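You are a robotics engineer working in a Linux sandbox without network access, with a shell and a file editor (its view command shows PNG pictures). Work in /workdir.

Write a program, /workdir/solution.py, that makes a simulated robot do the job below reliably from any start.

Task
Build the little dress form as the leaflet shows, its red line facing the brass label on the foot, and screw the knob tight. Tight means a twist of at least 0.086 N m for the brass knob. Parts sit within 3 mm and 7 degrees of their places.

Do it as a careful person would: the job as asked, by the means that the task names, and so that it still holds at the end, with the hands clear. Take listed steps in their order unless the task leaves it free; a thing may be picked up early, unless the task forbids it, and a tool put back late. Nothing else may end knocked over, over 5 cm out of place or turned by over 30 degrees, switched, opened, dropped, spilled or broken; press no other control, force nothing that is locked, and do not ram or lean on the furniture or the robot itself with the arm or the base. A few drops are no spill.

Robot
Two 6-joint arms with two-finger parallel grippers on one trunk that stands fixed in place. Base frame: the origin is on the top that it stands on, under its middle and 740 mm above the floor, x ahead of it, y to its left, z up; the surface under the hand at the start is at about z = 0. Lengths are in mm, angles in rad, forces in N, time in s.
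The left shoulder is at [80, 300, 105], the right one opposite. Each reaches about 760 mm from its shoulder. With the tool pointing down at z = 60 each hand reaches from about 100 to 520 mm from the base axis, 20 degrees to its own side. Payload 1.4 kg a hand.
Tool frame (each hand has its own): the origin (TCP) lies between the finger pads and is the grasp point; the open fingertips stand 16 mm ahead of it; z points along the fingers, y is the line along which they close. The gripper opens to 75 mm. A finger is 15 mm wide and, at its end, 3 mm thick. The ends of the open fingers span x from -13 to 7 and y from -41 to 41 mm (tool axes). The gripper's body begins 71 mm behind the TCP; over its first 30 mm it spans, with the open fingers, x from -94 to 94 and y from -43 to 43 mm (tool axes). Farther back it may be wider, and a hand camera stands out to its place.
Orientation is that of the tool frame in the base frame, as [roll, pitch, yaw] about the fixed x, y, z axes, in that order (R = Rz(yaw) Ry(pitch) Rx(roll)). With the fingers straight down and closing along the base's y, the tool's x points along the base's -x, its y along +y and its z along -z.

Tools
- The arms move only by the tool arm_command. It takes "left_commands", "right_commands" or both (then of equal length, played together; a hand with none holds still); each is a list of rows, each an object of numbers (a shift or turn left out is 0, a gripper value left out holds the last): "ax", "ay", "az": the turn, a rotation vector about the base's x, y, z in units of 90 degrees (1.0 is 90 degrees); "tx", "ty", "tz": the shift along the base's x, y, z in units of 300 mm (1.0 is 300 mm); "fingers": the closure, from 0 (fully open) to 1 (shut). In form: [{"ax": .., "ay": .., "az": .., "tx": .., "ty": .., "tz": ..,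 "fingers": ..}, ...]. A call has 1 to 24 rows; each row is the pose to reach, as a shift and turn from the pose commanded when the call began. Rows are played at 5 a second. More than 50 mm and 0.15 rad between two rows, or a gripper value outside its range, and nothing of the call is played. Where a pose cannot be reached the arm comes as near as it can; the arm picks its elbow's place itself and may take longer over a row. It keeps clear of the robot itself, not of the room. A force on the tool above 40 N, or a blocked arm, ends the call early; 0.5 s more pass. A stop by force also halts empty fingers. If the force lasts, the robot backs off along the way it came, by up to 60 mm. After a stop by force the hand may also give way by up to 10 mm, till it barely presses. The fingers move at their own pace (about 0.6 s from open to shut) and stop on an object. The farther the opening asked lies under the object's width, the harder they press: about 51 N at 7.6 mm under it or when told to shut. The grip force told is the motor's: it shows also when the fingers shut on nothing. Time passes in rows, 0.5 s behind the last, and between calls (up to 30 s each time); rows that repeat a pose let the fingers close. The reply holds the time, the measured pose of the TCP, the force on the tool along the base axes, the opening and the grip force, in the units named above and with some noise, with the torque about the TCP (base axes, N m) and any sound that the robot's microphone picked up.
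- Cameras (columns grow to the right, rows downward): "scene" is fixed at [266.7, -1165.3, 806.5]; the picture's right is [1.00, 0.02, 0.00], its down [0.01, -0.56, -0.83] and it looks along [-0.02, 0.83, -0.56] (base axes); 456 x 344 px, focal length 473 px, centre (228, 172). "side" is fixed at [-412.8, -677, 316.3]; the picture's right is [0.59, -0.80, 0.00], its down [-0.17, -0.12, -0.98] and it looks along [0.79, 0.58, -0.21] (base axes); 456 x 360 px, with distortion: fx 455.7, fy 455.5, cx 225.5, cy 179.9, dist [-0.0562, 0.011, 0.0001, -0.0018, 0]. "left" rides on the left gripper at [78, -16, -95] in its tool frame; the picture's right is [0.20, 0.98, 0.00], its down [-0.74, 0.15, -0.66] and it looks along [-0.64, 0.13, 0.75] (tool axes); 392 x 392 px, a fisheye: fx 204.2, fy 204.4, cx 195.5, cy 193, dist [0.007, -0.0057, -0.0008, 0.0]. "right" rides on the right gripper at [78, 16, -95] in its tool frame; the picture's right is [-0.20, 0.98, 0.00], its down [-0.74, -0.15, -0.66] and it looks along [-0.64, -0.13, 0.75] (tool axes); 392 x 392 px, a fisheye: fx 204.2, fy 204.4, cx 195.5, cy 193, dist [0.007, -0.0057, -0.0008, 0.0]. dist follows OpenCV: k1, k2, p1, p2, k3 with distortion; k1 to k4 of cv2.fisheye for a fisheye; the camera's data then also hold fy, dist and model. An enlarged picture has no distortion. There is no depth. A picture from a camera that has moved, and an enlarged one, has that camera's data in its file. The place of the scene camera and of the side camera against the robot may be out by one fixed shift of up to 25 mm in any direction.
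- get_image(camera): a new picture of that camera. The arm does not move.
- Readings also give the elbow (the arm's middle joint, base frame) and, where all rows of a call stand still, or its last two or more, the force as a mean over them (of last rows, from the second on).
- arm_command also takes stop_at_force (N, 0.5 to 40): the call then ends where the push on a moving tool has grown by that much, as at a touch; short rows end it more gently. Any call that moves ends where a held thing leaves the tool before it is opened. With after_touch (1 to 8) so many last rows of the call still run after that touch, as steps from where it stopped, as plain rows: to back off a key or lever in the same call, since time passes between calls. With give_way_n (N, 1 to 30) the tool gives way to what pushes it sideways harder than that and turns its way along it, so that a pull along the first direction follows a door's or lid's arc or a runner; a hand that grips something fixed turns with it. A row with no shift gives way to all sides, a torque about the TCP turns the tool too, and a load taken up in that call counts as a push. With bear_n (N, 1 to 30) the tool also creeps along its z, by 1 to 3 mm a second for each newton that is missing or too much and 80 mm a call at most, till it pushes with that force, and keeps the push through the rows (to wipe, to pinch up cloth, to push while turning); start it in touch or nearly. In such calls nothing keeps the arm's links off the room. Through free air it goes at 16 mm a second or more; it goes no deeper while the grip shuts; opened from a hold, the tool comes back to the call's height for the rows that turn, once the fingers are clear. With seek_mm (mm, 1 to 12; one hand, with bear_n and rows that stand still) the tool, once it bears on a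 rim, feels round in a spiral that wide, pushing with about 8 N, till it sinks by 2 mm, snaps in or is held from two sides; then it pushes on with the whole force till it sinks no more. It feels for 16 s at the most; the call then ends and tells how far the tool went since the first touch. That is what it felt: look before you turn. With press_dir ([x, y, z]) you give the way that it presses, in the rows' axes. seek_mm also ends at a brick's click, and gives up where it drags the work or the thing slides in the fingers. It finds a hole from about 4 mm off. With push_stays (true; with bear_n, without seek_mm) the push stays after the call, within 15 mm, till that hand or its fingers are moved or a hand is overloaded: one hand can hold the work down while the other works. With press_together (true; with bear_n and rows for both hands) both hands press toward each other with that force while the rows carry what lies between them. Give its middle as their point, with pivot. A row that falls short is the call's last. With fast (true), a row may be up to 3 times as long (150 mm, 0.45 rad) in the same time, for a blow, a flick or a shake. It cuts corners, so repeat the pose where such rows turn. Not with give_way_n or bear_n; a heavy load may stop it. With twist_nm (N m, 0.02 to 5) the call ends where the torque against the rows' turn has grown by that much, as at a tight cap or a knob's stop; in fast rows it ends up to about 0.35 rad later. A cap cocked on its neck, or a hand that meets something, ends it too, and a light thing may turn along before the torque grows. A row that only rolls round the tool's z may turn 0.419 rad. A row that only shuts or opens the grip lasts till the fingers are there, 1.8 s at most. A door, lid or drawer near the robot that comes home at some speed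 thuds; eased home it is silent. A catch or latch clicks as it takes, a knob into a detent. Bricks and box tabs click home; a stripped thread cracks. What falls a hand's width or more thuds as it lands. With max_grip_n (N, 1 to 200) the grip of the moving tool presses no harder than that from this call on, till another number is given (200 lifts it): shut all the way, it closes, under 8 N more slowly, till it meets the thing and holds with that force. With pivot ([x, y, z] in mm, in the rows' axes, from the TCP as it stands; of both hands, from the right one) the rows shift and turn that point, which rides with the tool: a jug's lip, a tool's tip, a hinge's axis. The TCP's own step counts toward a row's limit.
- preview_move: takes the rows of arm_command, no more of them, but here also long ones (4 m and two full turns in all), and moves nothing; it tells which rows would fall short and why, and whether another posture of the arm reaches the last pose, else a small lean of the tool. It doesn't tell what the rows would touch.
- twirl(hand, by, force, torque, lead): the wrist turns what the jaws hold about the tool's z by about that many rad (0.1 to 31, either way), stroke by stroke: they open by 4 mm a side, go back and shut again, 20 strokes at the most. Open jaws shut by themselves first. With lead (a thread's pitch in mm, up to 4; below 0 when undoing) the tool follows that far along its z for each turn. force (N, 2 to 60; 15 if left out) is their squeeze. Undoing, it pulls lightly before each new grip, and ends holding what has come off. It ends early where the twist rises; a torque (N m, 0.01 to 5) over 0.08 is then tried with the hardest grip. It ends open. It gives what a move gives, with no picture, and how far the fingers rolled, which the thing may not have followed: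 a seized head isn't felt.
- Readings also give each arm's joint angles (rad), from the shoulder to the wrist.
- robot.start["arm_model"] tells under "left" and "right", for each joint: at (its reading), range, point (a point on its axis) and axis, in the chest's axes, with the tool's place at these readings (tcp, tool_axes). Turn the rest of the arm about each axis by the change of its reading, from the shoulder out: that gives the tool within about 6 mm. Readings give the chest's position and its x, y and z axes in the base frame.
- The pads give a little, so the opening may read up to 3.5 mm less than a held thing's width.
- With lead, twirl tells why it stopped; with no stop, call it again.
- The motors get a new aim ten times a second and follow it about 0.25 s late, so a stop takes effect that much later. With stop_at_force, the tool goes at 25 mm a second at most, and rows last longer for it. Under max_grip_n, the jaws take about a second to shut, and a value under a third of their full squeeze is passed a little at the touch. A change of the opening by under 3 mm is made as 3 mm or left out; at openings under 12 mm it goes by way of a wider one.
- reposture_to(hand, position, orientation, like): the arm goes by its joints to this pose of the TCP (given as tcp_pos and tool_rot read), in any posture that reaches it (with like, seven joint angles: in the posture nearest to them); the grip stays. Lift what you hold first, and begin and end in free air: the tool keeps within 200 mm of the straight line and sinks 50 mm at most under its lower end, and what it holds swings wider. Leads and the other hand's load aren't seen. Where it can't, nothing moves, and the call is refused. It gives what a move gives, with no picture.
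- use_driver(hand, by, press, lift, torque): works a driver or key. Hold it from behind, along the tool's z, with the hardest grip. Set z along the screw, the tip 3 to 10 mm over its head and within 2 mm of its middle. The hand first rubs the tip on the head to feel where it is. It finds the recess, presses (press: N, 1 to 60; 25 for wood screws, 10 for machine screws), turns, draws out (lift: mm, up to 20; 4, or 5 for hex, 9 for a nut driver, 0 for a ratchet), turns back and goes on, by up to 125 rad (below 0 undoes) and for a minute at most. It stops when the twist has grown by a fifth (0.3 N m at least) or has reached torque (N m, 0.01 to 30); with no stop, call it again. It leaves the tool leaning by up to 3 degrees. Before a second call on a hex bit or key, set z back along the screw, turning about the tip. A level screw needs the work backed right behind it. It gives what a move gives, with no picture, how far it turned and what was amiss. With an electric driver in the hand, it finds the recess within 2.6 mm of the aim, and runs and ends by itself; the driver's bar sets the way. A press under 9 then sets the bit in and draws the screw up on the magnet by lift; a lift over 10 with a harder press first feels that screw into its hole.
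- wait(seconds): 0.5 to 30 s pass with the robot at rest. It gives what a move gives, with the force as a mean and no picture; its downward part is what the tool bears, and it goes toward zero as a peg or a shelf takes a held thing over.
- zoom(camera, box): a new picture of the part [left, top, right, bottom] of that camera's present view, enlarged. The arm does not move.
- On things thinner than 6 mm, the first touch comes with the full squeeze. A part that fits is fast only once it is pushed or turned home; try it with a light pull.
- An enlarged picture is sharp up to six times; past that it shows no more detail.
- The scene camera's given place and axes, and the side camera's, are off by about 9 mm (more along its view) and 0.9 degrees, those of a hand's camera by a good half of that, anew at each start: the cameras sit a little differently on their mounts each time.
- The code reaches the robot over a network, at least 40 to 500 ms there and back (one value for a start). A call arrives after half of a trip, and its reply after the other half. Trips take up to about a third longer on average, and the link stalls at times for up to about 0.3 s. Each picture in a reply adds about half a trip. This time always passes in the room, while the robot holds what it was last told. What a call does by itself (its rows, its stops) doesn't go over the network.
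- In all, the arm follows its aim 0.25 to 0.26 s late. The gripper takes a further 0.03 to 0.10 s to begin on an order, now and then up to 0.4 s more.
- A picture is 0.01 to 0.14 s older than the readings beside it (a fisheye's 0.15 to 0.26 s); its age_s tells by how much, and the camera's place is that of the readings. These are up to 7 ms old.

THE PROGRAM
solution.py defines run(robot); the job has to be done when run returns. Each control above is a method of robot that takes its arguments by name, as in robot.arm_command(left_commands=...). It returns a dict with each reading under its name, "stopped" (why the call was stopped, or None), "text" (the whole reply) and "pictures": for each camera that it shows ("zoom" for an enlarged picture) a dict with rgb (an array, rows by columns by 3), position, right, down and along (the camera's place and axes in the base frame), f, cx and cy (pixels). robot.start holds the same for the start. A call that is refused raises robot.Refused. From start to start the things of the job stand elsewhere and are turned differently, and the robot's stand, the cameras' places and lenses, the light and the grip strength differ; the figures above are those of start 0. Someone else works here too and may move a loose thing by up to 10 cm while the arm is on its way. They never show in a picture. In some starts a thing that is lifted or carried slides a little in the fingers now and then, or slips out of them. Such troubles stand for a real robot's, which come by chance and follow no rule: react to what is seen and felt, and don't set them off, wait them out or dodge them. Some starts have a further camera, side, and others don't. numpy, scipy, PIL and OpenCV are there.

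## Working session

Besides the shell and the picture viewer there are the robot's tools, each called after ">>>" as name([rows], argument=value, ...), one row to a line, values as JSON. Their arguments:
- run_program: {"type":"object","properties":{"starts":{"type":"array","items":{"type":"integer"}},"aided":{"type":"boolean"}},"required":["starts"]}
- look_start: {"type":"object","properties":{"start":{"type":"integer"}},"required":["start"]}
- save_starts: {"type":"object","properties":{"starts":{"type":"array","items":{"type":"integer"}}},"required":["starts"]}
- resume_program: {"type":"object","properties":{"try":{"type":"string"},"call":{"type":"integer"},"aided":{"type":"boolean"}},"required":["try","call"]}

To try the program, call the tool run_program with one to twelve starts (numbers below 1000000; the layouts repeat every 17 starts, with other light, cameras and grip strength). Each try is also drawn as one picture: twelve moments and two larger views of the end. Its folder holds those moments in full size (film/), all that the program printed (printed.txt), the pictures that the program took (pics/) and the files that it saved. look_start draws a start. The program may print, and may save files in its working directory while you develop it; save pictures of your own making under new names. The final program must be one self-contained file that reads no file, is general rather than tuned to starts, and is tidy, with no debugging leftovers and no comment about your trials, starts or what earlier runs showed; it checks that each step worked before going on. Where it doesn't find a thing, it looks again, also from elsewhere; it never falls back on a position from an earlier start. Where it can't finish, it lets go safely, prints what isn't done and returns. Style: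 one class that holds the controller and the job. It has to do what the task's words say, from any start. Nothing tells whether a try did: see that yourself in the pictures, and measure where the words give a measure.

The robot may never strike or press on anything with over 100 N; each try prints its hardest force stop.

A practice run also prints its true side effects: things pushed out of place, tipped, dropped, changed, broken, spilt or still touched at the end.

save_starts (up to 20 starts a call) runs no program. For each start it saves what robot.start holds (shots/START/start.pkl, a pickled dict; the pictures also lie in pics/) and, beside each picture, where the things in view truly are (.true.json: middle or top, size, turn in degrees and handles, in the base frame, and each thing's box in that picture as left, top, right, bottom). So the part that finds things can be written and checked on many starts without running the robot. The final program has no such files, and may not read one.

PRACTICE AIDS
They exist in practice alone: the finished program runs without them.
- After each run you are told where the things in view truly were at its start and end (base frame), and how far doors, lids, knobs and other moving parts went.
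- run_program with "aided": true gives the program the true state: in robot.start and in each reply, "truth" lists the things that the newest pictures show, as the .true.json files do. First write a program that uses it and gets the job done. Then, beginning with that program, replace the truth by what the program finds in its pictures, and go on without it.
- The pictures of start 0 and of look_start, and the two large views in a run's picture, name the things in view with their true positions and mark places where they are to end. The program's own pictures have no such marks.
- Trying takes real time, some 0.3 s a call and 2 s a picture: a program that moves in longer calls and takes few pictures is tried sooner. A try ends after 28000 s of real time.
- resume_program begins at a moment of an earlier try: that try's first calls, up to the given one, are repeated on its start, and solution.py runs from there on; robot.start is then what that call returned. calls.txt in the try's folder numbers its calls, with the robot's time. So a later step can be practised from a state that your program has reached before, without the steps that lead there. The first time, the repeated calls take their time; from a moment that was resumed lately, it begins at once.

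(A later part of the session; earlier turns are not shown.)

```bash
cd /workdir && cat src/d_*.py
```

```text
def hand_shapes():
    """The finger on the tool's +y side with its pad at y = 0, and the gripper's body."""
    return (loft([(z, a, b, b, x) for z, a, b, x in FINGER], 'black', oblong()),
            loft([(-200, 50, 40, 0, -44), (-62, 50, 46, 0, -44)], 'black', oblong()))


class Unfinished(Exception):
    """The job cannot go on; the message tells why."""


def require(condition, trouble):
    if not condition:
        raise Unfinished(trouble)


class DressForm:
    """Holds the robot's controller and does the job with it."""

    def __init__(self, robot):
        self.robot = robot
        self.reading = robot.start
        self.shapes = part_shapes()
        self.finger, self.palm = hand_shapes()
        self.random = np.random.default_rng(0)
        self.poses = {}  # in the base frame, or in the tool's frame while held
        self.holder = {}
        self.hints = {}
        self.built = ['foot']
        self.cards = [(440, -900, 900)]  # (x of the front edge, lowest y, highest y) of what stands at the far side
        self.wall = 600  # y of the wall on the left
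        self.slots = {name: slice(54 + 6 * i, 60 + 6 * i) for i, name in enumerate(ORDER)}
        self.cov = np.zeros((54 + 6 * len(ORDER),) * 2)
        self.arms = {}
        for i, hand in enumerate(SIDES):
            angles = self.read_angles(hand) - JOINT_PLAY
            self.arms[hand] = Record(errors=ARM_MEAN.copy(), slot=slice(27 * i, 27 * i + 27), angles=angles,
                                     goal=angles, aim=angles, heading=np.ones(6), table=None,
                                     lag=np.outer([-1, 1], JOINT_LAG + JOINT_PLAY))
            self.cov[self.arms[hand].slot, self.arms[hand].slot] = np.diag(ARM_SPREAD ** 2)
            # The readings are zeroed in the home posture: there the fingertips are where they are read.
            tool, jacobian = self.tool(hand)
            miss = (tool_at(hand, angles) - tool)[:3, 3] @ tool[:3, :3]
            self.update(jacobian[:3], np.eye(3), miss)

    # ------------------------------------------------------------ the belief

    def tool(self, hand, camera=False):
        """Where a tool (or its camera) truly is, and how that depends on the filter's state."""
        arm = self.arms[hand]
        nudges = ARM_SPREAD * 1e-3
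        errors = arm.errors + np.vstack([0 * nudges, np.diag(nudges)])
        frames = true_tool(hand, arm.angles, errors)
        if camera:
            frames = frames @ true_mount(hand, errors)
        jacobian = np.zeros((6, len(self.cov)))
        jacobian[:, arm.slot] = step_of(inverse(frames[0]) @ frames[1:]).T / nudges
        return frames[0], jacobian

    def part(self, name):
        """Where a part is in the base frame, and how that depends on the filter's state."""
        own = np.eye(len(self.cov))[self.slots[name]]
        if name not in self.holder:
            return self.poses[name], own
        tool, jacobian = self.tool(self.holder[name])
        return tool @ self.poses[name], own + adjoint(inverse(self.poses[name])) @ jacobian

    def update(self, jacobian, information, pull):
        """A Kalman step for a measurement in information form."""
        cross = self.cov @ jacobian.T
        gain = cross @ inverse(np.eye(len(pull)) + information @ jacobian @ cross)
        change = gain @ pull
        self.cov -= gain @ information @ cross.T
        self.cov = (self.cov + self.cov.T) / 2
        for arm in self.arms.values():
            arm.errors += change[arm.slot]
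        for name in self.poses:
            self.poses[name] = self.poses[name] @ pose(change[self.slots[name]])

    def believe(self, name, frame, spread, jacobian=None):
        """Sets a part's pose anew; with a jacobian it shares the errors of what it was derived from."""
        slot = self.slots[name]
        jacobian = np.zeros((6, len(self.cov))) if jacobian is None else jacobian
        rows = jacobian @ self.cov
        self.cov[slot], self.cov[:, slot] = rows, rows.T
        self.cov[slot, slot] = rows @ jacobian.T + np.diag(np.square(spread))
        self.poses[name] = frame

    def doubt(self, name, spread):
        self.cov[self.slots[name], self.slots[name]] += np.diag(np.square(spread))

    def angles_to(self, hand, tool):
        """The readings at which the tool truly has these poses."""
        errors = self.arms[hand].errors
        angles = angles_for(hand, inverse(stand_of(hand, errors)) @ tool @ inverse(pose(errors[WOBBLE])))
        return angles - bent_by(errors, angles - bent_by(errors, angles))

    # ------------------------------------------------------------ moving

    def read_angles(self, hand):
        tool = at(*self.reading[hand + '_tcp_pos'])
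        tool[:3, :3] = Rotation.from_euler('xyz', self.reading[hand + '_tool_rot']).as_matrix()
        joints = np.array(self.reading[hand + '_joint angles'])[[0, 1, 3, 4, 5, 6]]
        return joints + np.nan_to_num(angles_for(hand, tool) - joints).clip(-0.005, 0.005) / 2

    def gap(self, hand):
        return self.reading[hand + '_finger_gap']

    def take_reading(self, reply):
        self.reading = reply
        for hand, arm in self.arms.items():
            angles = self.read_angles(hand) - JOINT_PLAY * arm.heading
            moved = np.abs(angles - arm.angles).max()
            arm.angles = angles
            if moved > 0:
                keep = 0.8 * np.exp(-moved / 0.3)
                index = np.arange(len(self.cov))[arm.slot][WOBBLE]
                arm.errors[WOBBLE] *= keep
                self.cov[index] *= keep
                self.cov[:, index] *= keep
                self.cov[index, index] += (1 - keep ** 2) * ARM_SPREAD[WOBBLE] ** 2

    def send(self, hand, aims, fingers=None, **options):
        """Plays joint aims as rows, one each; returns whether they all were reached."""
        arm = self.arms[hand]
        for first in range(0, len(aims), 21):
            start, frames = tool_at(hand, arm.aim), tool_at(hand, np.array(aims[first:first + 21]))
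            steps = np.c_[(frames - start)[:, :3, 3] / 300, step_of(frames @ inverse(start))[:, 3:] / (90 * DEG)]
            rows = [dict(zip(('tx', 'ty', 'tz', 'ax', 'ay', 'az'), step.tolist())) for step in steps]
            if fingers is not None:
                for row in rows:
                    row['fingers'] = float(fingers)
            self.take_reading(self.robot.arm_command(**{hand + '_commands': rows}, **options))
            arm.aim = aims[first + len(rows) - 1]
            if self.reading['stopped'] or 'out of reach' in self.reading['text']:
                self.regain(hand)
                return False
        return True

    def regain(self, hand):
        """Makes the arm's command known again, as it is lost when a call ends early."""
        arm = self.arms[hand]
        arm.aim = arm.goal = arm.angles.clip(JOINT_LOW + 0.01, JOINT_HIGH - 0.01)
        tool = tool_at(hand, arm.aim)
        try:
            self.take_reading(self.robot.reposture_to(
                hand=hand, position=tool[:3, 3].tolist(), like=np.insert(arm.aim, 2, 0).tolist(),
                orientation=Rotation.from_matrix(tool[:3, :3]).as_euler('xyz').tolist()))
        except self.robot.Refused:
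            pass

    def follow(self, hand, path, pace=40.0, rest=1, learn=0.6, **options):
        """Moves through joint angles at `pace` mm a row, aiming ahead of each joint by its friction."""
        arm = self.arms[hand]
        begin, aims = arm.goal, [arm.aim]
        for goal in self.between(hand, [arm.goal, *path], pace)[1:]:
            arm.heading = np.where((arm.goal - goal) * arm.heading > 0.0015, -arm.heading, arm.heading)
            arm.goal = np.where((goal - arm.goal) * arm.heading > 0, goal, arm.goal)
            aim = arm.goal + np.where(arm.heading > 0, arm.lag[1], arm.lag[0])
            aims.append(aim.clip(JOINT_LOW + 0.005, JOINT_HIGH - 0.005))
        aims = self.between(hand, aims, 47)[1:]
        if not self.send(hand, aims + aims[-1:] * rest, **options):
            return False
        if learn:
            miss = (arm.goal - arm.angles).clip(-0.012, 0.012)
            shared = min(0.6, np.abs(arm.goal - begin).max() / 0.4)
            arm.lag += learn * miss * np.where(np.outer([-1, 1], arm.heading) > 0, 1, shared)
            middle, width = arm.lag.mean(0), np.ptp(arm.lag, axis=0).clip(JOINT_LAG, 4 * JOINT_LAG)
            arm.lag = middle.clip(-0.03, 0.03) + np.outer([-0.5, 0.5], width)
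            arm.goal = arm.goal - miss
        return True

    @staticmethod
    def between(hand, path, pace):
        """The path with enough joint angles put in for steps of at most `pace` mm."""
        dense = [path[0]]
        for a, b in zip(path, path[1:]):
            frames = tool_at(hand, np.linspace(a, b, 9))
            steps = step_of(inverse(frames[:-1]) @ frames[1:])
            length = 8 * np.linalg.norm(steps.reshape(-1, 2, 3) * [[1], [330]], axis=2).max()
            dense += list(np.linspace(a, b, int(length / pace) + 2)[1:])
        return dense

    def line_to(self, hand, tool):
        """Joint angles along the straight way from where the tool is meant to be to that pose."""
        start = true_tool(hand, self.arms[hand].goal, self.arms[hand].errors)
        step = step_of(inverse(start) @ tool)
        count = int(max(np.linalg.norm(step[:3]) / 15, np.linalg.norm(step[3:]) / 0.08)) + 1
        return self.angles_to(hand, start @ pose(np.linspace(0 * step, step, count + 1)[1:]))

    def press(self, hand, direction, rows, force):
        """Lets the tool creep straight on, about 3 mm a row, till it pushes with that force; returns how far it went."""
        arm, start = self.arms[hand], self.tool(hand)[0]
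        ends = tool_at(hand, self.angles_to(hand, at(*np.outer(direction, [0, 10])) @ start))[:, :3, 3]
        way = unit(ends[1] - ends[0])
        whole = self.send(hand, [arm.aim] * rows, bear_n=force, press_dir=way.tolist())
        went = (self.tool(hand)[0] - start)[:3, 3] @ direction
        if whole:
            arm.aim, arm.goal = angles_for(hand, at(*went * way) @ tool_at(hand, arm.aim)), arm.angles
        return went

    def set_jaws(self, hand, gap, force=200):
        rows = 3 if force > 100 else 7 if force > 8 else 14
        return self.send(hand, [self.arms[hand].aim] * rows, np.clip(1 - gap / OPEN_GAP, 0, 1), max_grip_n=force)

    # ------------------------------------------------------------ looking

    def picture(self, hand, points=None):
        """A picture from a hand's camera: all of its view, or enlarged around points in the base frame."""
        arm = self.arms[hand]
        if points is None:
            data = self.robot.get_image(camera=hand)['pictures'][hand]
        else:
            pixels = project(arm.lens, carry(inverse(self.tool(hand, True)[0]), points))
            low, high = pixels.min(0).clip(0, arm.lens.size), pixels.max(0).clip(0, arm.lens.size)
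            half = np.clip((high - low).max() / 2 + 5, 33, 130)
            middle = ((low + high) / 2).clip(half, arm.lens.size - half)
            data = self.robot.zoom(camera=hand, box=[*(middle - half).tolist(), *(middle + half).tolist()])
            data = data['pictures']['zoom']
        return as_picture(data, arm.table)

    def blockers(self, hand, skip=None):
        """The solids that may hide things from a camera, each with its pose in the camera's frame."""
        back = inverse(self.tool(hand, True)[0])
        found = [(self.finger, back @ self.tool(h)[0] @ at(y=side * self.gap(h) / 2) @ np.diag([1, side, 1, 1]), 1.2)
                 for h in SIDES for side in (1, -1)] + [(self.palm, back @ self.tool(h)[0], 1.2) for h in SIDES]
        for name in self.poses:
            if name != skip:
                frame = back @ self.part(name)[0]
                found += [(solid, frame, 0.3) for solid in self.shapes[name]]
        return [(solid, inverse(frame), grow) for solid, frame, grow in found]

    @staticmethod
    def unblocked(points, blockers):
        free = points[:, 2] > 15
        for solid, back, grow in blockers:
            free &= ~hides(solid, back[:3, 3], carry(back, points), grow)
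        return free

    def edges(self, name, frame, picture, blockers, count):
        """About `count` samples of a part's visible edges, for its pose in the camera's frame."""
        eye, solids = inverse(frame)[:3, 3], self.shapes[name]
        spacing = 9 * max(solid.radius for solid in solids) / np.linalg.norm(eye) / count
        for _ in range(2):
            found = []
            for solid in solids:
                samples = edge_samples(solid, eye, max(spacing, 1.5 / picture.focal[0]))
                free = np.ones(len(samples['point']), bool)
                for other in solids:
                    if other is not solid:
                        free &= ~hides(other, eye, samples['point'])
                found.append({key: value[free] for key, value in samples.items()})
            found = {key: np.concatenate([f[key] for f in found]) for key in found[0]}
            seen = carry(frame, found['point'])
            free = shows(picture, project(picture, seen), 5)
            free[free] = self.unblocked(seen[free], blockers)
            if not 2 < free.sum() < count / 2:
                break
            spacing *= max(0.2, free.sum() / count)
        if free.sum() < 12:
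            return None
        edges = Record(**{key: value[free] for key, value in found.items()}, share=free.mean())
        edges.pixel = project(picture, seen[free])
        slopes = np.stack([project(picture, seen[free] + 0.01 * axis) - edges.pixel for axis in frame[:3, :3].T], -1)
        normal = unit((slopes @ edges.along[..., None])[..., 0])[:, ::-1] * [1, -1]
        gradient = (normal[:, None] @ slopes)[:, 0] * 100
        sign = np.where((gradient * edges.outward).sum(1) < 0, -1, 1)[:, None]
        edges.normal = normal * sign
        edges.jacobian = np.c_[gradient, np.cross(edges.point, gradient)] * sign
        return edges

    def search(self, name, frame, cov, picture, blockers, tries=600):
        """The likeliest change of a part's pose by its colours alone, with its score from 0 to 1."""
        edges = self.edges(name, frame, picture, blockers, 70)
        if edges is None:
            return np.zeros(6), 0.0
        size = np.ptp(edges.pixel, axis=0).max()
        values, vectors = np.linalg.eigh(cov)
        root = vectors * np.sqrt(values.clip(0))
        mean, scatter = np.zeros(6), 1.3 * np.eye(6)
        for width in (0.09, 0.05, 0.03):
            draws = mean + self.random.normal(size=(tries, 6)) @ scatter
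            draws[0] = mean
            pixels = project(picture, carry(frame @ pose(draws @ root.T), edges.point)).swapaxes(0, 1)
            step = max(1.3, width * size) * edges.normal[:, None]
            inside, outside = sample(picture.colour, pixels - step), sample(picture.colour, pixels + step)
            beyond = np.where((edges.outer < 0)[:, None], 1 - likeness(outside, edges.inner),
                              likeness(outside, edges.outer))
            scores = (likeness(inside, edges.inner) * (0.3 + 0.7 * beyond)).mean(0)
            best = np.argsort(0.002 * (draws ** 2).sum(1) - scores)[:max(8, tries // 30)]
            mean = draws[best[0]]
            scatter = np.linalg.cholesky(np.cov(draws[best].T) * 0.7 + 1e-6 * np.eye(6)).T
        return root @ mean, scores[best[0]]

    def match(self, name, frame, cov, picture, blockers, change):
        """Fits a part's edges to a picture, starting from a change of its pose."""
        scale = 1.0 if picture.lens is None else 0.6
        for reach, blur in ((9, 3.5), (5, 1.8), (4, 1.1)):
            edges = self.edges(name, frame @ pose(change), picture, blockers, 260)
            if edges is None:
                return None
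            offsets, scores = find_edges(picture, edges, max(3, int(reach * scale)))
            blur, start, rows = max(0.8, blur * scale), change, np.arange(len(offsets))
            for _ in range(4):
                moved = edges.jacobian @ (change - start)
                weights = scores * np.exp(-0.5 * ((offsets - moved[:, None]) / blur) ** 2)
                best = weights.argmax(1)
                trust = weights[rows, best] / (weights.sum(1) + 0.08)
                weighted = edges.jacobian.T * trust / (2 * blur ** 2)
                information = weighted @ edges.jacobian
                pull = weighted @ (offsets[rows, best] + edges.jacobian @ start)
                change = cov @ np.linalg.solve(np.eye(6) + information @ cov, pull)
        return Record(change=change, information=information, pull=pull, edges=edges, trust=trust,
                      quality=(trust > 0.4).mean(), share=edges.share)

    def in_view(self, name, hand):
        """A part's pose in a camera's frame, and how that depends on the filter's state."""
        (camera, of_camera), (part, of_part) = self.tool(hand, True), self.part(name)
        frame = inverse(camera) @ part
        return frame, of_part - adjoint(inverse(frame)) @ of_camera

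    def measure(self, name, hand, picture, least=0.55):
        """Measures a part in a picture.  True if it is there, False if not, None if it is out of sight."""
        frame, jacobian = self.in_view(name, hand)
        cov, blockers = jacobian @ self.cov @ jacobian.T, self.blockers(hand, name)
        edges = self.edges(name, frame, picture, blockers, 70)
        if edges is None:
            return None
        unsure = np.sqrt(np.median(((edges.jacobian @ cov) * edges.jacobian).sum(1)))
        if edges.share < (0.25 if unsure > 3 else 0.05):
            return None
        starts = [np.zeros(6)] + ([self.search(name, frame, cov, picture, blockers)[0]] if unsure > 1.2 else [])
        fits = [fit for start in starts if (fit := self.match(name, frame, cov, picture, blockers, start))]
        fit = max(fits, key=lambda f: f.quality, default=None)
        if fit is None or fit.quality < least:
            return False if edges.share > 0.25 else None
        self.absorb(fit, jacobian)
        return True

    def absorb(self, fit, jacobian):
        soften = inverse(np.eye(6) + fit.information * SHAPE_SPREAD ** 2)
        self.update(jacobian, soften @ fit.information, soften @ fit.pull)

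    def look_at(self, hand, names, points=None):
        """Measures parts in one enlarged picture, which shows these points or else the whole parts."""
        if points is None:
            points = np.vstack([self.corners(name) for name in names])
        picture = self.picture(hand, points)
        return [self.measure(name, hand, picture) for name in names]

    def corners(self, name, margin=4):
        points = np.vstack([solid.points for solid in self.shapes[name]])
        box = np.meshgrid(*zip(points.min(0) - margin, points.max(0) + margin))
        return carry(self.part(name)[0], np.stack(box, -1).reshape(-1, 3))
```

```bash
cd /workdir && cat src/e_*.py
```

```text
    # ------------------------------------------------------------ finding free ways

    @staticmethod
    def other(hand):
        return 'left' if hand == 'right' else 'right'

    def balls(self, hand, angles, gap=OPEN_GAP, loaded=True):
        """Where the balls of an arm, and of what it holds, truly are at these readings."""
        errors = self.arms[hand].errors
        load = [np.c_[carry(self.poses[name], balls[:, :3]), balls[:, 3]] for name, holder in self.holder.items()
                if holder == hand and loaded for balls in map(filling, self.shapes[name])]
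        middles, radii = arm_balls(hand, angles + bent_by(errors, angles), gap, load)
        return carry(stand_of(hand, errors), middles), radii

    def clearance(self, hand, angles, gap=OPEN_GAP, near=None, moved=None, partner=None):
        """How far an arm stays from everything, for (n, 6) readings.

        `near` lists parts that the fingers are about to work on: they may then come close to those and
        to the table.  `moved` is a part to leave out, and `partner` the other arm's posture.
        """
        other = self.other(hand)
        read, radii = arm_balls(hand, angles, gap)
        least = np.minimum(ball_gaps(read[:, 11:], radii[11:], BODY_BALLS[:, :3], BODY_BALLS[:, 3]),
                           ball_gaps(read[:, 16:], radii[16:], read[:, 2:6], radii[2:6]))
        middles, radii = self.balls(hand, angles, gap, near is None)
        middles, radii = middles[:, 4:], radii[4:]
        beside = self.balls(other, self.arms[other].angles if partner is None else partner)
        least = np.minimum(least, ball_gaps(middles, radii, *beside) - 8)
        allowed = np.zeros(len(radii))
        if near is not None:
            allowed[-2 * len(FINGER_BALLS):] = 12
        floor = 90 if self.missing() and self.tool(hand)[0][2, 3] > 140 else 0
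        gaps = np.minimum(middles[..., 2] + allowed - floor, self.wall - middles[..., 1])
        for front, low, high in self.cards:
            ahead = np.maximum(0.94 * (front - middles[..., 0]) + 0.34 * middles[..., 2], middles[..., 2] - 275)
            aside = np.abs(middles[..., 1] - (low + high) / 2) - (high - low) / 2
            gaps = np.minimum(gaps, np.hypot(ahead.clip(0), aside.clip(0)))
        for name, frame in self.poses.items():
            if name == moved or name in self.holder:
                continue
            close = ((middles - frame[:3, 3]) ** 2).sum(-1) < 170 ** 2
            local = carry(inverse(frame), middles[close])
            distance = np.min([distance_to(solid, local) for solid in self.shapes[name]], 0)
            if near is not None and name in near:
                distance += np.broadcast_to(allowed, close.shape)[close]
            gaps[close] = np.minimum(gaps[close], distance)
        return np.minimum(least, (gaps - radii).min(-1))

    def route(self, hand, goal):
        """Joint angles that lead to the goal through free air, or None."""
        start, gap = self.arms[hand].goal, self.gap(hand)
        ends = self.clearance(hand, np.array([start, goal]), gap)

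        def free(a, b):
            """Whether the straight ways from the postures a to b are free; near the ends they may be tight."""
            way = a[..., None, :] + np.linspace(0, 1, 22)[:, None] * (b - a)[..., None, :]
            needed = np.minimum(16, np.min([end - 1.5 + 25 * np.linalg.norm(way - angles, axis=-1)
                                            for end, angles in zip(ends, (start, goal))], 0))
            return (self.clearance(hand, way.reshape(-1, 6), gap).reshape(needed.shape) > needed).all(-1)

        if free(start, goal):
            return [goal]
        for spread in (0.15, 0.3, 0.5, 0.8):
            share = self.random.choice([0, 0.2, 0.5, 0.8, 1], (90, 1))
            stops = start + share * (goal - start) + spread * (self.random.normal(size=(90, 6)) - [0, 0.7, 0.5, 0, 0, 0])
            stops = stops[room_in_joints(stops) > 0.03]
            stops = stops[self.clearance(hand, stops, gap) > 16]
            if not len(stops):
                continue
            first, last = stops[free(start, stops)], stops[free(stops, goal)]
            ways = sorted(([a, b, goal] for a in first for b in last),
                          key=lambda way: np.linalg.norm(np.diff([start] + way, axis=0), axis=1).sum())
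            for way in ways[:25]:
                if free(way[0], way[1]):
                    return way
        return None

    def move(self, hand, goal):
        way = self.route(hand, goal) if room_in_joints(goal) > 0.01 else None
        return way is not None and self.follow(hand, way, rest=2)

    def rise(self, hand, tool):
        """Moves to a pose, raised over all that stands on the table if the arm reaches that high."""
        return any(self.move(hand, self.angles_to(hand, at(z=max(0, height - tool[2, 3])) @ tool))
                   for height in (150, 115, 0))

    def travel(self, hand, goal):
        """Moves to these readings; a low tool goes up first if it has far to go."""
        tool = self.tool(hand)[0]
        if tool[2, 3] < 130 and np.linalg.norm((tool_at(hand, goal) - tool)[:2, 3]) > 70:
            self.rise(hand, tool)
        return self.move(hand, goal)

    def approach(self, hand, tool):
        """Travels to a pose from high above it, after a look whether anything has been moved."""
        if self.tool(hand)[0][2, 3] < 130:
            self.rise(hand, self.tool(hand)[0])
        return (self.rise(hand, tool) and self.review(hand, self.picture(hand))
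                and self.move(hand, self.angles_to(hand, tool)))

    def glide(self, hand, tool, pace=15.0, **options):
        """Moves the tool straight to a pose nearby."""
        way = self.line_to(hand, tool)
        return room_in_joints(way).min() > 0.005 and self.follow(hand, way, pace, **options)

    def park(self, hand):
        return np.abs(self.arms[hand].goal - PARKED).max() < 0.01 or self.travel(hand, PARKED)

    def settle(self, hand, tool, learn):
        """Comes down onto a pose with every joint arriving from one side, which makes friction repeatable."""
        goal, above = self.angles_to(hand, at(z=[0, 6]) @ tool)
        heading = np.where(np.abs(goal - above) > 0.001, np.sign(goal - above), self.arms[hand].heading)
        back = goal - heading * np.maximum(np.abs(goal - above), 0.009)
        return room_in_joints(goal) > 0.005 and self.follow(hand, [back, back, goal], 6, learn=learn)

    def rate(self, hand, tools, lifts, gaps, **options):
        """From 0 to 1: how well an arm can take these tool poses, each raised by each of the lifts."""
        angles = self.angles_to(hand, at(z=lifts) @ tools[..., None, :, :])
        score = ((room_in_joints(angles).min(-1) - 0.03) / 0.15).clip(0, 1)
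        gaps = np.broadcast_to(gaps, score.shape)
        for gap in np.unique(gaps):
            for i in range(len(lifts)):
                able = np.argwhere((score > 0) & (gaps == gap))
                for first in range(0, len(able), 400):
                    some = tuple(able[first:first + 400].T)
                    free = self.clearance(hand, angles[some][:, i], gap, partner=PARKED, **options)
                    score[some] = np.minimum(score[some], ((free - 1) / 10).clip(0, 1))
        return score * (1 - 0.05 * np.nan_to_num(np.abs(angles[..., 0, 4:] - JOINT_ZERO[4:]).sum(-1)))

    def viewpoint(self, hand, target, slopes, distances, prefer, partners=()):
        """Readings from which the hand's camera has a free sight of a point, or None.

        `prefer` scores (n, 3) unit directions from the point toward the camera, and `partners` are
        postures that the other arm is yet to take.
        """
        grid = np.meshgrid(np.arange(0, 360, 15) * DEG, slopes, distances, [0.04, 0.2, 0.38], [-0.45, 0, 0.45])
        bearing, slope, distance, raised, aside = (g.ravel() for g in grid)
        toward = -pointing(bearing, 90 * DEG - slope)[:, :3, 2]
        tools = pointing(bearing + aside, 90 * DEG - slope - raised)
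        eyes = target + toward * distance[:, None]
        tools[:, :3, 3] = eyes - tools[:, :3, :3] @ CAMERA_MOUNT[hand][:3]
        angles = self.angles_to(hand, tools)
        score = (prefer(toward) - distance / 500 - 0.2 * np.abs(aside) - 0.2 * np.abs(raised - 0.2)
                 - 0.04 * np.abs(np.nan_to_num(angles) - self.arms[hand].goal).max(1))
        able = np.flatnonzero(room_in_joints(angles) > 0.06)
        middles, radii = self.balls(self.other(hand), self.arms[self.other(hand)].angles, loaded=False)
        line = eyes[able, None] + np.linspace(0, 0.85, 12)[:, None] * (target - eyes[able, None])
        sight = ball_gaps(line, np.linspace(0, 22, 12), middles[:-2 * len(FINGER_BALLS)], radii[:-2 * len(FINGER_BALLS)])
        able = able[sight > 0]
        able = able[np.argsort(-score[able])[:600]]
        for partner in (None, *partners):
            able = able[self.clearance(hand, angles[able], partner=partner) > 25] if len(able) else able
        return angles[able[0]] if len(able) else None

    # ------------------------------------------------------------ choosing grasps

    @staticmethod
    def grasps(name):
        """The ways to grip a part: the tool's poses in its frame, the widths, and how good they are."""
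        z, y, width = GRIP[name]
        holds = [(z, y, width, yaw, 1) for yaw in ([0] if name in ROUND else [0, 180])]
        if name == 'shoulder':
            holds += [(55, 0, 5.5, yaw, 0.55) for yaw in range(0, 360, 30)]
        elif name not in ROUND:
            holds += [(HEIGHT[name] + 11.5, 0, 21.9 if yaw % 180 else 11.9, yaw, 0.7) for yaw in (0, 90, 180, 270)]
        tilts = np.arange(-135, 136, 3) if name == 'knob' else np.arange(-45, 70, 3 if name in ROUND else 6)
        z, y, width, yaw, worth, tilt = np.array([(*hold, tilt) for hold in holds for tilt in tilts], float).T
        worth *= np.where(tilt < -45, 0.55, 1) * (1 - 0.002 * np.abs(tilt - (70 if name == 'knob' else 33)))
        return Record(tools=at(y=y, z=z) @ pointing(yaw * DEG, tilt * DEG) @ at(z=-9), widths=width, worth=worth)

    @staticmethod
    def spins(name, frame):
        """The turns about its own axis that leave a part the same, and the jaws level."""
        if name not in ROUND:
            return np.array([0, np.pi] if name == 'plate' else [0])
        if abs(frame[2, 2]) < 0.8:
            return np.arctan2(frame[2, 1], frame[2, 0]) + np.array([0, np.pi])
        return np.arange(0, 360, 15) * DEG

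    def seat(self, name):
        """Where a part belongs, with the height of its peg's tip above that."""
        peg = PEG[name]
        height = sum(HEIGHT[n] for n in ORDER[ORDER.index(peg):ORDER.index(name)])
        return self.poses[peg] @ at(z=height), PEG_TIP[peg] - height

    def rate_grasps(self, hand, name, frames, tools, widths, on_stack=False):
        """For each of (n, 4, 4) places of a part and each grasp: the score and the best spin."""
        spins = self.spins(name, frames[0])
        lifts = [0, self.seat(name)[1] + 12] if on_stack else [0, HOVER / 2, HOVER]
        score = self.rate(hand, frames[:, None, None] @ at(yaw=spins)[:, None] @ tools, lifts, opening(widths),
                          near=self.built[-2:] + [PEG[name]], moved=name)
        return score.max(1), spins[score.argmax(1)]

    def room_at(self, name, spots):
        """How far spots are from the other parts on the table."""
        return np.min([distance_to(self.shapes[n][0], carry(inverse(frame), np.atleast_2d(spots)))
                       for n, frame in self.poses.items() if n != name and n not in self.holder], 0)

    def free_places(self, name):
        """Poses in which a part may be set down on the table as it rests now, the roomiest first."""
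        spots = np.stack(np.meshgrid(np.arange(210, 451, 30), np.arange(-450, 451, 30), 15), -1).reshape(-1, 3)
        room = np.minimum(self.room_at(name, spots), 90 - np.hypot(spots[:, 0] - 330, spots[:, 1] / 3) / 10)
        chosen = []
        for i in np.argsort(-room):
            if room[i] > 58 and len(chosen) < 8 and all(np.linalg.norm(spots[i] - spot) > 85 for spot in chosen):
                chosen.append(spots[i])
        lying = name == 'knob' and name not in self.holder and tilt_of(self.poses[name]) > 0.5
        yaws = np.arange(0, 360, 30) * DEG if lying or name not in ROUND else np.zeros(1)
        resting = at(z=GRIP[name][2] / 2, pitch=90 * DEG) if lying else np.eye(4)
        return np.array([at(*spot[:2], yaw=yaw) @ resting for spot in chosen for yaw in yaws])

    def plan(self, name):
        """The best next carry of a part: onto the stack, or to a place from where that is possible."""
        grasps, frame = self.grasps(name), self.poses[name]
        take, give, plans = {}, {}, []

        def propose(score, hand, k, place, turn):
            spin = take[hand][1][0, k]
            plans.append(Record(score=score, hand=hand, grip=at(yaw=spin) @ grasps.tools[k], width=grasps.widths[k],
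                                place=place if place is None else place @ at(yaw=turn - spin)))

        for hand in SIDES:
            take[hand] = self.rate_grasps(hand, name, frame[None], grasps.tools, grasps.widths)
            give[hand] = self.rate_grasps(hand, name, self.seat(name)[0][None], grasps.tools, grasps.widths, True)
            score = np.minimum(take[hand][0][0], give[hand][0][0]) * grasps.worth
            propose(score.max(), hand, score.argmax(), None, 0)
        places = self.free_places(name)
        if max(plan.score for plan in plans) < 0.5 and len(places):
            def through(hand, ends):
                """The score of each place with the best grasp that also suits the other end of the way."""
                ks = np.flatnonzero(ends > 0)
                ks = ks[np.argsort(-ends[ks] * grasps.worth[ks])][:40]
                if not len(ks):
                    return np.zeros((3, len(places)))
                score, turns = self.rate_grasps(hand, name, places, grasps.tools[ks], grasps.widths[ks])
                score = np.minimum(score, ends[ks]) * grasps.worth[ks]
                best = score.argmax(1)
                return score.max(1), ks[best], turns[range(len(places)), best]

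            onward = np.max([through(hand, give[hand][0][0])[0] for hand in SIDES], 0)
            for hand in SIDES:
                first, ks, turns = through(hand, take[hand][0][0])
                score = 0.75 * np.minimum(first, onward) ** 0.8 * np.maximum(first, onward) ** 0.2
                i = score.argmax()
                propose(score[i], hand, int(ks[i]), places[i], turns[i])
        best = max(plans, key=lambda plan: plan.score)
        return best if best.score > 0 else None
```

```bash
cd /workdir && cat src/g_*.py src/h_*.py src/z_*.py
```

```text
    # ------------------------------------------------------------ handling parts

    def hold(self, name, hand):
        """Notes that a part now rides with a tool."""
        (tool, of_tool), (part, of_part) = self.tool(hand), self.part(name)
        frame = inverse(tool) @ part
        self.believe(name, frame, IN_JAWS, of_part - adjoint(inverse(frame)) @ of_tool)
        self.holder[name] = hand

    def let_go(self, name):
        frame, jacobian = self.part(name)
        self.believe(name, frame, np.zeros(6), jacobian)
        hand = self.holder.pop(name)
        self.set_jaws(hand, opening(self.gap(hand)))

    def lose(self, name):
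        """Forgets where a part is, but for a hint where to look first."""
        self.hints[name] = self.part(name)[0][:3, 3]
        if name in self.holder:
            self.set_jaws(self.holder.pop(name), OPEN_GAP)
        for lost in self.built if name == 'foot' else [name]:
            del self.poses[lost]

    def back_off(self, hand):
        tool = self.tool(hand)[0]
        return any(self.glide(hand, at(z=lift) @ tool @ at(z=-35), learn=0) for lift in (30, 12, 0))

    def reach_for(self, hand, tool):
        return any(self.travel(hand, self.angles_to(hand, at(z=lift) @ tool @ at(z=-35))) for lift in (30, 12, 0))

    def still_held(self, name):
        """Measures how a part sits in the jaws now; it is given up as lost if they are empty."""
        hand = self.holder[name]
        if self.gap(hand) > 2:
            for scale in (0.5, 2, 6):
                self.doubt(name, scale * IN_JAWS)
                if self.look_at(hand, [name], self.corners(name, 4 * scale + 2))[0]:
                    return True
        self.lose(name)
        return False

    def bring(self, name, frame):
        """Carries a held part to a pose in free air, going on if it has only slid in the jaws."""
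        hand = self.holder[name]
        for _ in range(3):
            around = {n: f[:2, 3] for n, f in self.poses.items() if n != name}
            arrived = self.approach(hand, frame @ inverse(self.poses[name]))
            if not self.still_held(name) or any(n not in self.poses or np.hypot(*(self.poses[n][:2, 3] - xy)) > 15
                                                for n, xy in around.items()):
                return False
            if arrived:
                return True
        return False

    def confirm(self, hand, name):
        """Measures a loose part closely; it is given up as lost if it is not near where it was."""
        for shift in (0.5, 5):
            self.doubt(name, on_table(self.poses[name], shift, shift / 50))
            if self.look_at(hand, [name], self.corners(name, 5 + shift))[0]:
                return True
        self.lose(name)
        return False

    def pick(self, name, plan):
        hand = plan.hand

        def grip(height):
            return at(z=height) @ self.poses[name] @ plan.grip

        self.park(self.other(hand))
        self.set_jaws(hand, opening(plan.width))
        if not (self.approach(hand, grip(HOVER)) and self.confirm(hand, name)):
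            return False
        if not (self.glide(hand, grip(HOVER - 10)) and self.glide(hand, grip(7), rest=2)
                and self.confirm(hand, name) and self.glide(hand, grip(0), 4)):
            self.back_off(hand)
            return False
        self.set_jaws(hand, FELT_GAP if name == 'ring' else 0, 30)
        if not -9 < self.gap(hand) - plan.width < 3:
            self.set_jaws(hand, opening(plan.width))
            self.doubt(name, [3, 3, 0, 0, 0, 0.1])
            self.back_off(hand)
            return False
        self.hold(name, hand)
        self.glide(hand, at(z=HOVER) @ self.tool(hand)[0])
        return self.still_held(name)

    def set_down(self, name, place):
        hand = self.holder[name]

        def tool(height):
            return at(z=height) @ place @ inverse(self.poses[name])

        if not self.bring(name, at(z=HOVER) @ place):
            return False
        if not (self.glide(hand, tool(7), rest=2) and self.glide(hand, tool(0.5), 4, learn=0)):
            return False
        self.let_go(name)
        self.believe(name, place, on_table(place, 2, 0.04))
        self.back_off(hand)
        return True

    def put_aside(self, name, wished):
        """Sets a held part down where it is wished, or else in a free place that the hand reaches."""
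        hand = self.holder[name]
        places = np.array([place for place in wished if self.room_at(name, place[:3, 3]) > MARKS[name][2] + 12]
                          + list(self.free_places(name)))
        places = (places[:, None] @ at(yaw=np.arange(0, 360 if name in ROUND else 1, 15) * DEG)).reshape(-1, 4, 4)
        scores = self.rate(hand, places @ inverse(self.poses[name]), [0, HOVER], opening(self.gap(hand)), near=[])
        require(scores.max() > 0, f'there is no place to set the {name} down')
        return self.set_down(name, places[np.argmax(np.minimum(scores, 0.4))])

    # ------------------------------------------------------------ building

    def watch_from_aside(self, hand, target, postures=()):
        """Brings the other hand's camera to where it sees a point at right angles to this hand's."""
        watcher = self.other(hand)
        own = unit((self.tool(hand, True)[0][:3, 3] - target)[:2])
        goal = self.viewpoint(watcher, target, np.array([5, 15, 28]) * DEG, [135, 170, 215, 280],
                              lambda toward: 1.5 * np.abs(toward[:, :2] @ [own[1], -own[0]]), postures)
        return [hand, watcher] if goal is not None and self.travel(watcher, goal) else [hand]

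    def watch(self, name, hands):
        """Measures a part against the one whose peg takes it; true if a camera saw both."""
        peg = PEG[name]
        self.doubt(peg, [0.1, 0.1, 0.02, 0.001, 0.001, 0.002] * np.array(0.2 if peg == 'foot' else 1))
        tip = self.poses[peg] @ at(z=PEG_TIP[peg])
        around = carry(tip, np.array([[0, 0, -50.0]])) if peg in ('foot', 'shoulder') else self.corners(peg)
        points = np.vstack([self.corners(name), around])
        return any([all(self.look_at(hand, [name, peg], points)) for hand in hands])

    def align(self, name, turn, hands):
        """Steers a held part until it hangs just over its peg; every approach scatters, so it may take many."""
        def goal(height):
            seat, tip = self.seat(name)
            return seat @ at(z=tip + height, yaw=turn)

        def misplaced(height):
            miss = step_of(inverse(goal(height)) @ self.part(name)[0])
            off = np.hypot(*miss[:2]) + 4 * np.hypot(*miss[3:5]) + (name not in ROUND) * 8 * abs(miss[5])
            return max(off, abs(miss[2]) / 4)

        for attempt in range(40):
            allowed = 0.5 + 0.015 * attempt
            if attempt and misplaced(7.5) < allowed + 0.2:
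                self.press(hands[0], unit((goal(1) - self.part(name)[0])[:3, 3]), 2, 2)
            if attempt % 8 == 0 or misplaced(2.5) < allowed:
                self.doubt(name, 0.05 * IN_JAWS)
                if not self.watch(name, hands):
                    self.doubt(PEG[name], [1.5, 1.5, 0.5, 0.01, 0.01, 0.03])
                    if not (self.still_held(name) and self.watch(name, hands)):
                        return False
                if attempt and misplaced(2.5) < allowed + 0.1:
                    return True
            if not self.settle(hands[0], goal(7.5) @ inverse(self.poses[name]), max(0.3, 1 / (attempt + 1))):
                return False
        return False

    def lower(self, name, turn):
        """Slides an aligned part down its peg, twisting it a little if it catches; false if it does not go on."""
        hand = self.holder[name]
        seat, tip = self.seat(name)

        def height():
            return (inverse(seat) @ self.part(name)[0])[2, 3]

        def onward(rows, force):
            return self.press(hand, unit((seat @ at(z=height() - 25) - self.part(name)[0])[:3, 3]), rows, force)

        onward(3, 2)
        for twist in (0, 2.5, -2.5, 4, -4):
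            if height() < tip - 3:
                break
            self.glide(hand, seat @ at(z=tip - 4.5, yaw=turn + twist * DEG) @ inverse(self.poses[name]), 3, learn=0)
        if height() > tip - 3:
            return False
        while height() > 1 and onward(int(np.clip(height() / 3.2 + 1, 2, 6)), 3) > 1:
            pass
        return True

    def expect_seated(self, name):
        seat, (peg, of_peg) = self.seat(name)[0], self.part(PEG[name])
        self.believe(name, seat, [0.5, 0.5, 2.5, 0.03, 0.03, 0.03], adjoint(inverse(seat) @ peg) @ of_peg)

    def seated(self, name, hands):
        """Whether a part that was let go lies on the one below it."""
        self.expect_seated(name)
        for spread in (0, 1):
            self.doubt(name, spread * np.array([3, 3, 12, 0.12, 0.12, 0.1]))
            if any([self.look_at(hand, [name, PEG[name]], self.corners(name, 12 + 20 * spread))[0] for hand in hands]):
                break
        else:
            self.lose(name)
            return False
        miss = step_of(inverse(self.seat(name)[0]) @ self.poses[name])
        return np.hypot(*miss[:2]) < 2 and -1.5 < miss[2] < (7 if name == 'knob' else 1.5) and np.hypot(*miss[3:5]) < 2.5 * DEG

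    def put_on(self, name):
        """Carries a held part to the stack and sets it on its peg."""
        hand = self.holder[name]
        seat, tip = self.seat(name)
        turns = self.spins(name, seat)
        tools = seat @ at(yaw=turns) @ inverse(self.poses[name])
        scores = self.rate(hand, tools, [0, tip + 12], opening(self.gap(hand)), near=self.built[-2:] + [PEG[name]])
        turn = turns[scores.argmax()]
        if not self.bring(name, seat @ at(z=tip + 12, yaw=turn)):
            return False
        hands = self.watch_from_aside(hand, carry(seat, np.array([[0, 0, tip]]))[0])
        for _ in range(4):
            if not self.align(name, turn, hands):
                return False
            if self.lower(name, turn):
                break
            self.glide(hand, at(z=10) @ self.tool(hand)[0], 4, learn=0)
            self.regain(hand)
            self.doubt(PEG[name], [2, 2, 0.2, 0.02, 0.02, 0.02] * np.array(PEG[name] != 'foot'))
        else:
            return False
        self.let_go(name)
        self.back_off(hand)
        self.regain(hand)
        return self.seated(name, hands)

    # ------------------------------------------------------------ screwing the knob

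    def longest_stroke(self):
        """The hand, and its tool's poses against the upright knob, for the longest clockwise swing round it."""
        strokes = []
        for hand in SIDES:
            for tilt in (80, 70, 90):
                tools = at(z=GRIP['knob'][0]) @ pointing(np.arange(180, -180, -5) * DEG, tilt * DEG) @ at(z=-9)
                able = self.rate(hand, at(*self.poses['knob'][:3, 3]) @ tools, [-5, 5], KNOB_GAP,
                                 near=['shoulder', 'neck', 'disc'], moved='knob') > 0.5
                strokes += [(hand, tools[first:last]) for first, last in runs_of(able)]
        hand, tools = max(strokes, key=lambda stroke: len(stroke[1]), default=(None, ()))
        require(len(tools) > 11, 'neither hand can turn the knob')
        spare = max(2, (len(tools) - 19) // 2)
        return hand, tools[spare:-spare]

    def knob_gap(self, hands):
        """Measures the top of the stack; returns the gap under the knob."""
        for spread in (0.5, 2, 5):
            for name in ORDER[-4:]:
                self.doubt(name, [spread, spread, spread / (1 if name == 'knob' else 10), 0.004, 0.004, 0.03])
            points = np.vstack([self.corners('knob'), self.corners('neck')])
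            if any([all(self.look_at(hand, ['disc', 'neck', 'knob'], points)) for hand in hands]):
                return (inverse(self.poses['disc']) @ self.poses['knob'])[2, 3] - HEIGHT['disc']
        raise Unfinished('the knob is not seen on its stud')

    def swing(self, hand, tools, pace=30, **options):
        """Moves a tool through poses that are given against the knob."""
        return self.follow(hand, list(self.angles_to(hand, at(*self.poses['knob'][:3, 3]) @ tools)), pace, **options)

    def screw(self, hand, tools):
        """Turns the knob stroke by stroke, until it is down on the disc and has twice resisted the twist."""
        knob, middle = at(*self.poses['knob'][:3, 3]), len(tools) // 2
        self.set_jaws(hand, KNOB_GAP)
        require(self.park(self.other(hand)) and self.reach_for(hand, knob @ tools[middle]), 'no way to the knob')
        self.knob_gap([hand])
        self.glide(hand, at(*self.poses['knob'][:3, 3]) @ tools[middle])
        hands = self.watch_from_aside(hand, knob[:3, 3], self.angles_to(hand, knob @ tools[::3]))
        lead = at(z=np.linspace(0, -0.3, len(tools)))
        reached, resisted = middle, 0
        for _ in range(900 // len(tools)):
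            self.swing(hand, tools[reached::-1], 45)
            gap = self.knob_gap(hands)
            self.swing(hand, tools[:1], 4)
            self.set_jaws(hand, 0, 30)
            if self.swing(hand, lead @ tools, learn=0, twist_nm=TWIST) and self.reading[hand + '_wrist_torque'][2] < 0.18:
                reached, resisted = len(tools) - 1, 0
            else:
                turned = np.abs(self.angles_to(hand, knob @ tools) - self.arms[hand].angles).sum(1).argmin()
                reached, resisted = max(0, turned - 3), resisted + (gap < 1)
                self.swing(hand, tools[reached:turned + 1][::-1], learn=0)
            self.set_jaws(hand, KNOB_GAP)
            if resisted == 2:
                return self.swing(hand, tools[np.linspace(reached, middle, 5).astype(int)])
        raise Unfinished('the knob does not get tight')

    def twists(self, hand):
        """Measures the whole stack; returns by how much each keyed part is turned against the foot."""
        self.doubt('foot', on_table(self.poses['foot'], 1, 0.04))
        for name in KEYED:
            self.doubt(name, [0.6, 0.6, 0.05, 0.002, 0.002, 0.1])
        for names in (['foot', 'ring', 'sleeve'], KEYED[:3], KEYED[3:5], KEYED[5:]):
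            self.look_at(hand, names)
        turns = np.array([yaw_of(inverse(self.poses['foot']) @ self.poses[name]) for name in KEYED])
        return wrapped(2 * turns) / 2

    def straighten(self, hand, tools):
        """Screwing twists the stack by the play of its tenons; rocking the knob less and less takes that out."""
        foot, watcher, middle = self.poses['foot'], self.other(hand), tools[len(tools) // 2]
        rocked = self.angles_to(hand, at(*self.poses['knob'][:3, 3]) @ tools[::3])

        def shows_turns(toward):
            x, y = unit(toward[:, :2] @ foot[:2, :2]).T
            return np.abs(x * y) * 2 + (y < -0.4)

        view = self.viewpoint(watcher, (foot @ at(z=130))[:3, 3], np.array([10, 22, 35]) * DEG, [220, 270, 330],
                              shows_turns, rocked)
        require(view is not None and self.travel(watcher, view), 'the stack cannot be seen for the last check')
        for _ in range(5):
            turns = self.twists(watcher)
            if np.abs(turns).max() < 4 * DEG:
                return
            self.knob_gap([hand, watcher])
            self.swing(hand, middle[None], 4)
            self.set_jaws(hand, 0, 10)
            stops = np.array([turns[-1], 13 * DEG, -9 * DEG, 4.5 * DEG, 0]) - turns[-1]
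            for first, last in zip(stops, stops[1:]):
                self.swing(hand, at(yaw=np.linspace(first, last, 8)[1:]) @ middle, learn=0)
            self.set_jaws(hand, KNOB_GAP)
            self.swing(hand, at(yaw=np.linspace(stops[-1], 0, 5)) @ middle)
        raise Unfinished('the sections are not in line')

    # ------------------------------------------------------------ the job

    def add(self, name):
        """Takes a part from the table and sets it on the stack; after a failed step it starts anew."""
        places = []
        for _ in range(12):
            self.find_missing()
            if name in self.holder:
                self.put_aside(name, places)
                continue
            plan = self.plan(name)
            require(plan, f'neither hand can bring the {name} to the stack')
            places = [place for place in (plan.place, self.poses[name]) if place is not None and place[2, 3] < 15]
            if not self.pick(name, plan):
                continue
            if plan.place is not None:
                self.set_down(name, plan.place)
            elif self.put_on(name):
                self.built.append(name)
                return
        raise Unfinished(f'the {name} does not go on')

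    def build(self):
        if not self.poses:
            self.survey()
        for name in ORDER[len(self.built):]:
            self.add(name)
        hand, tools = self.longest_stroke()
        self.screw(hand, tools)
        self.straighten(hand, tools)

    def withdraw(self):
        """Sets down whatever is still held, and takes both hands out of the way."""
        for name in list(self.holder):
            self.put_aside(name, [])
        for hand in SIDES:
            if hand not in self.holder.values():
                self.set_jaws(hand, opening(self.gap(hand)))
                if self.clearance(hand, self.arms[hand].angles[None], self.gap(hand))[0] < 20:
                    self.back_off(hand)
                self.park(hand)


def run(robot):
    job = DressForm(robot)
    for step in (job.build, job.withdraw):
        try:
            step()
        except (Unfinished, robot.Refused) as trouble:
            left = [name for name in ORDER if name not in job.built]
            print(f'Not done: {trouble}.', f'Not on the stack: {", ".join(left)}.' if left else '')
```

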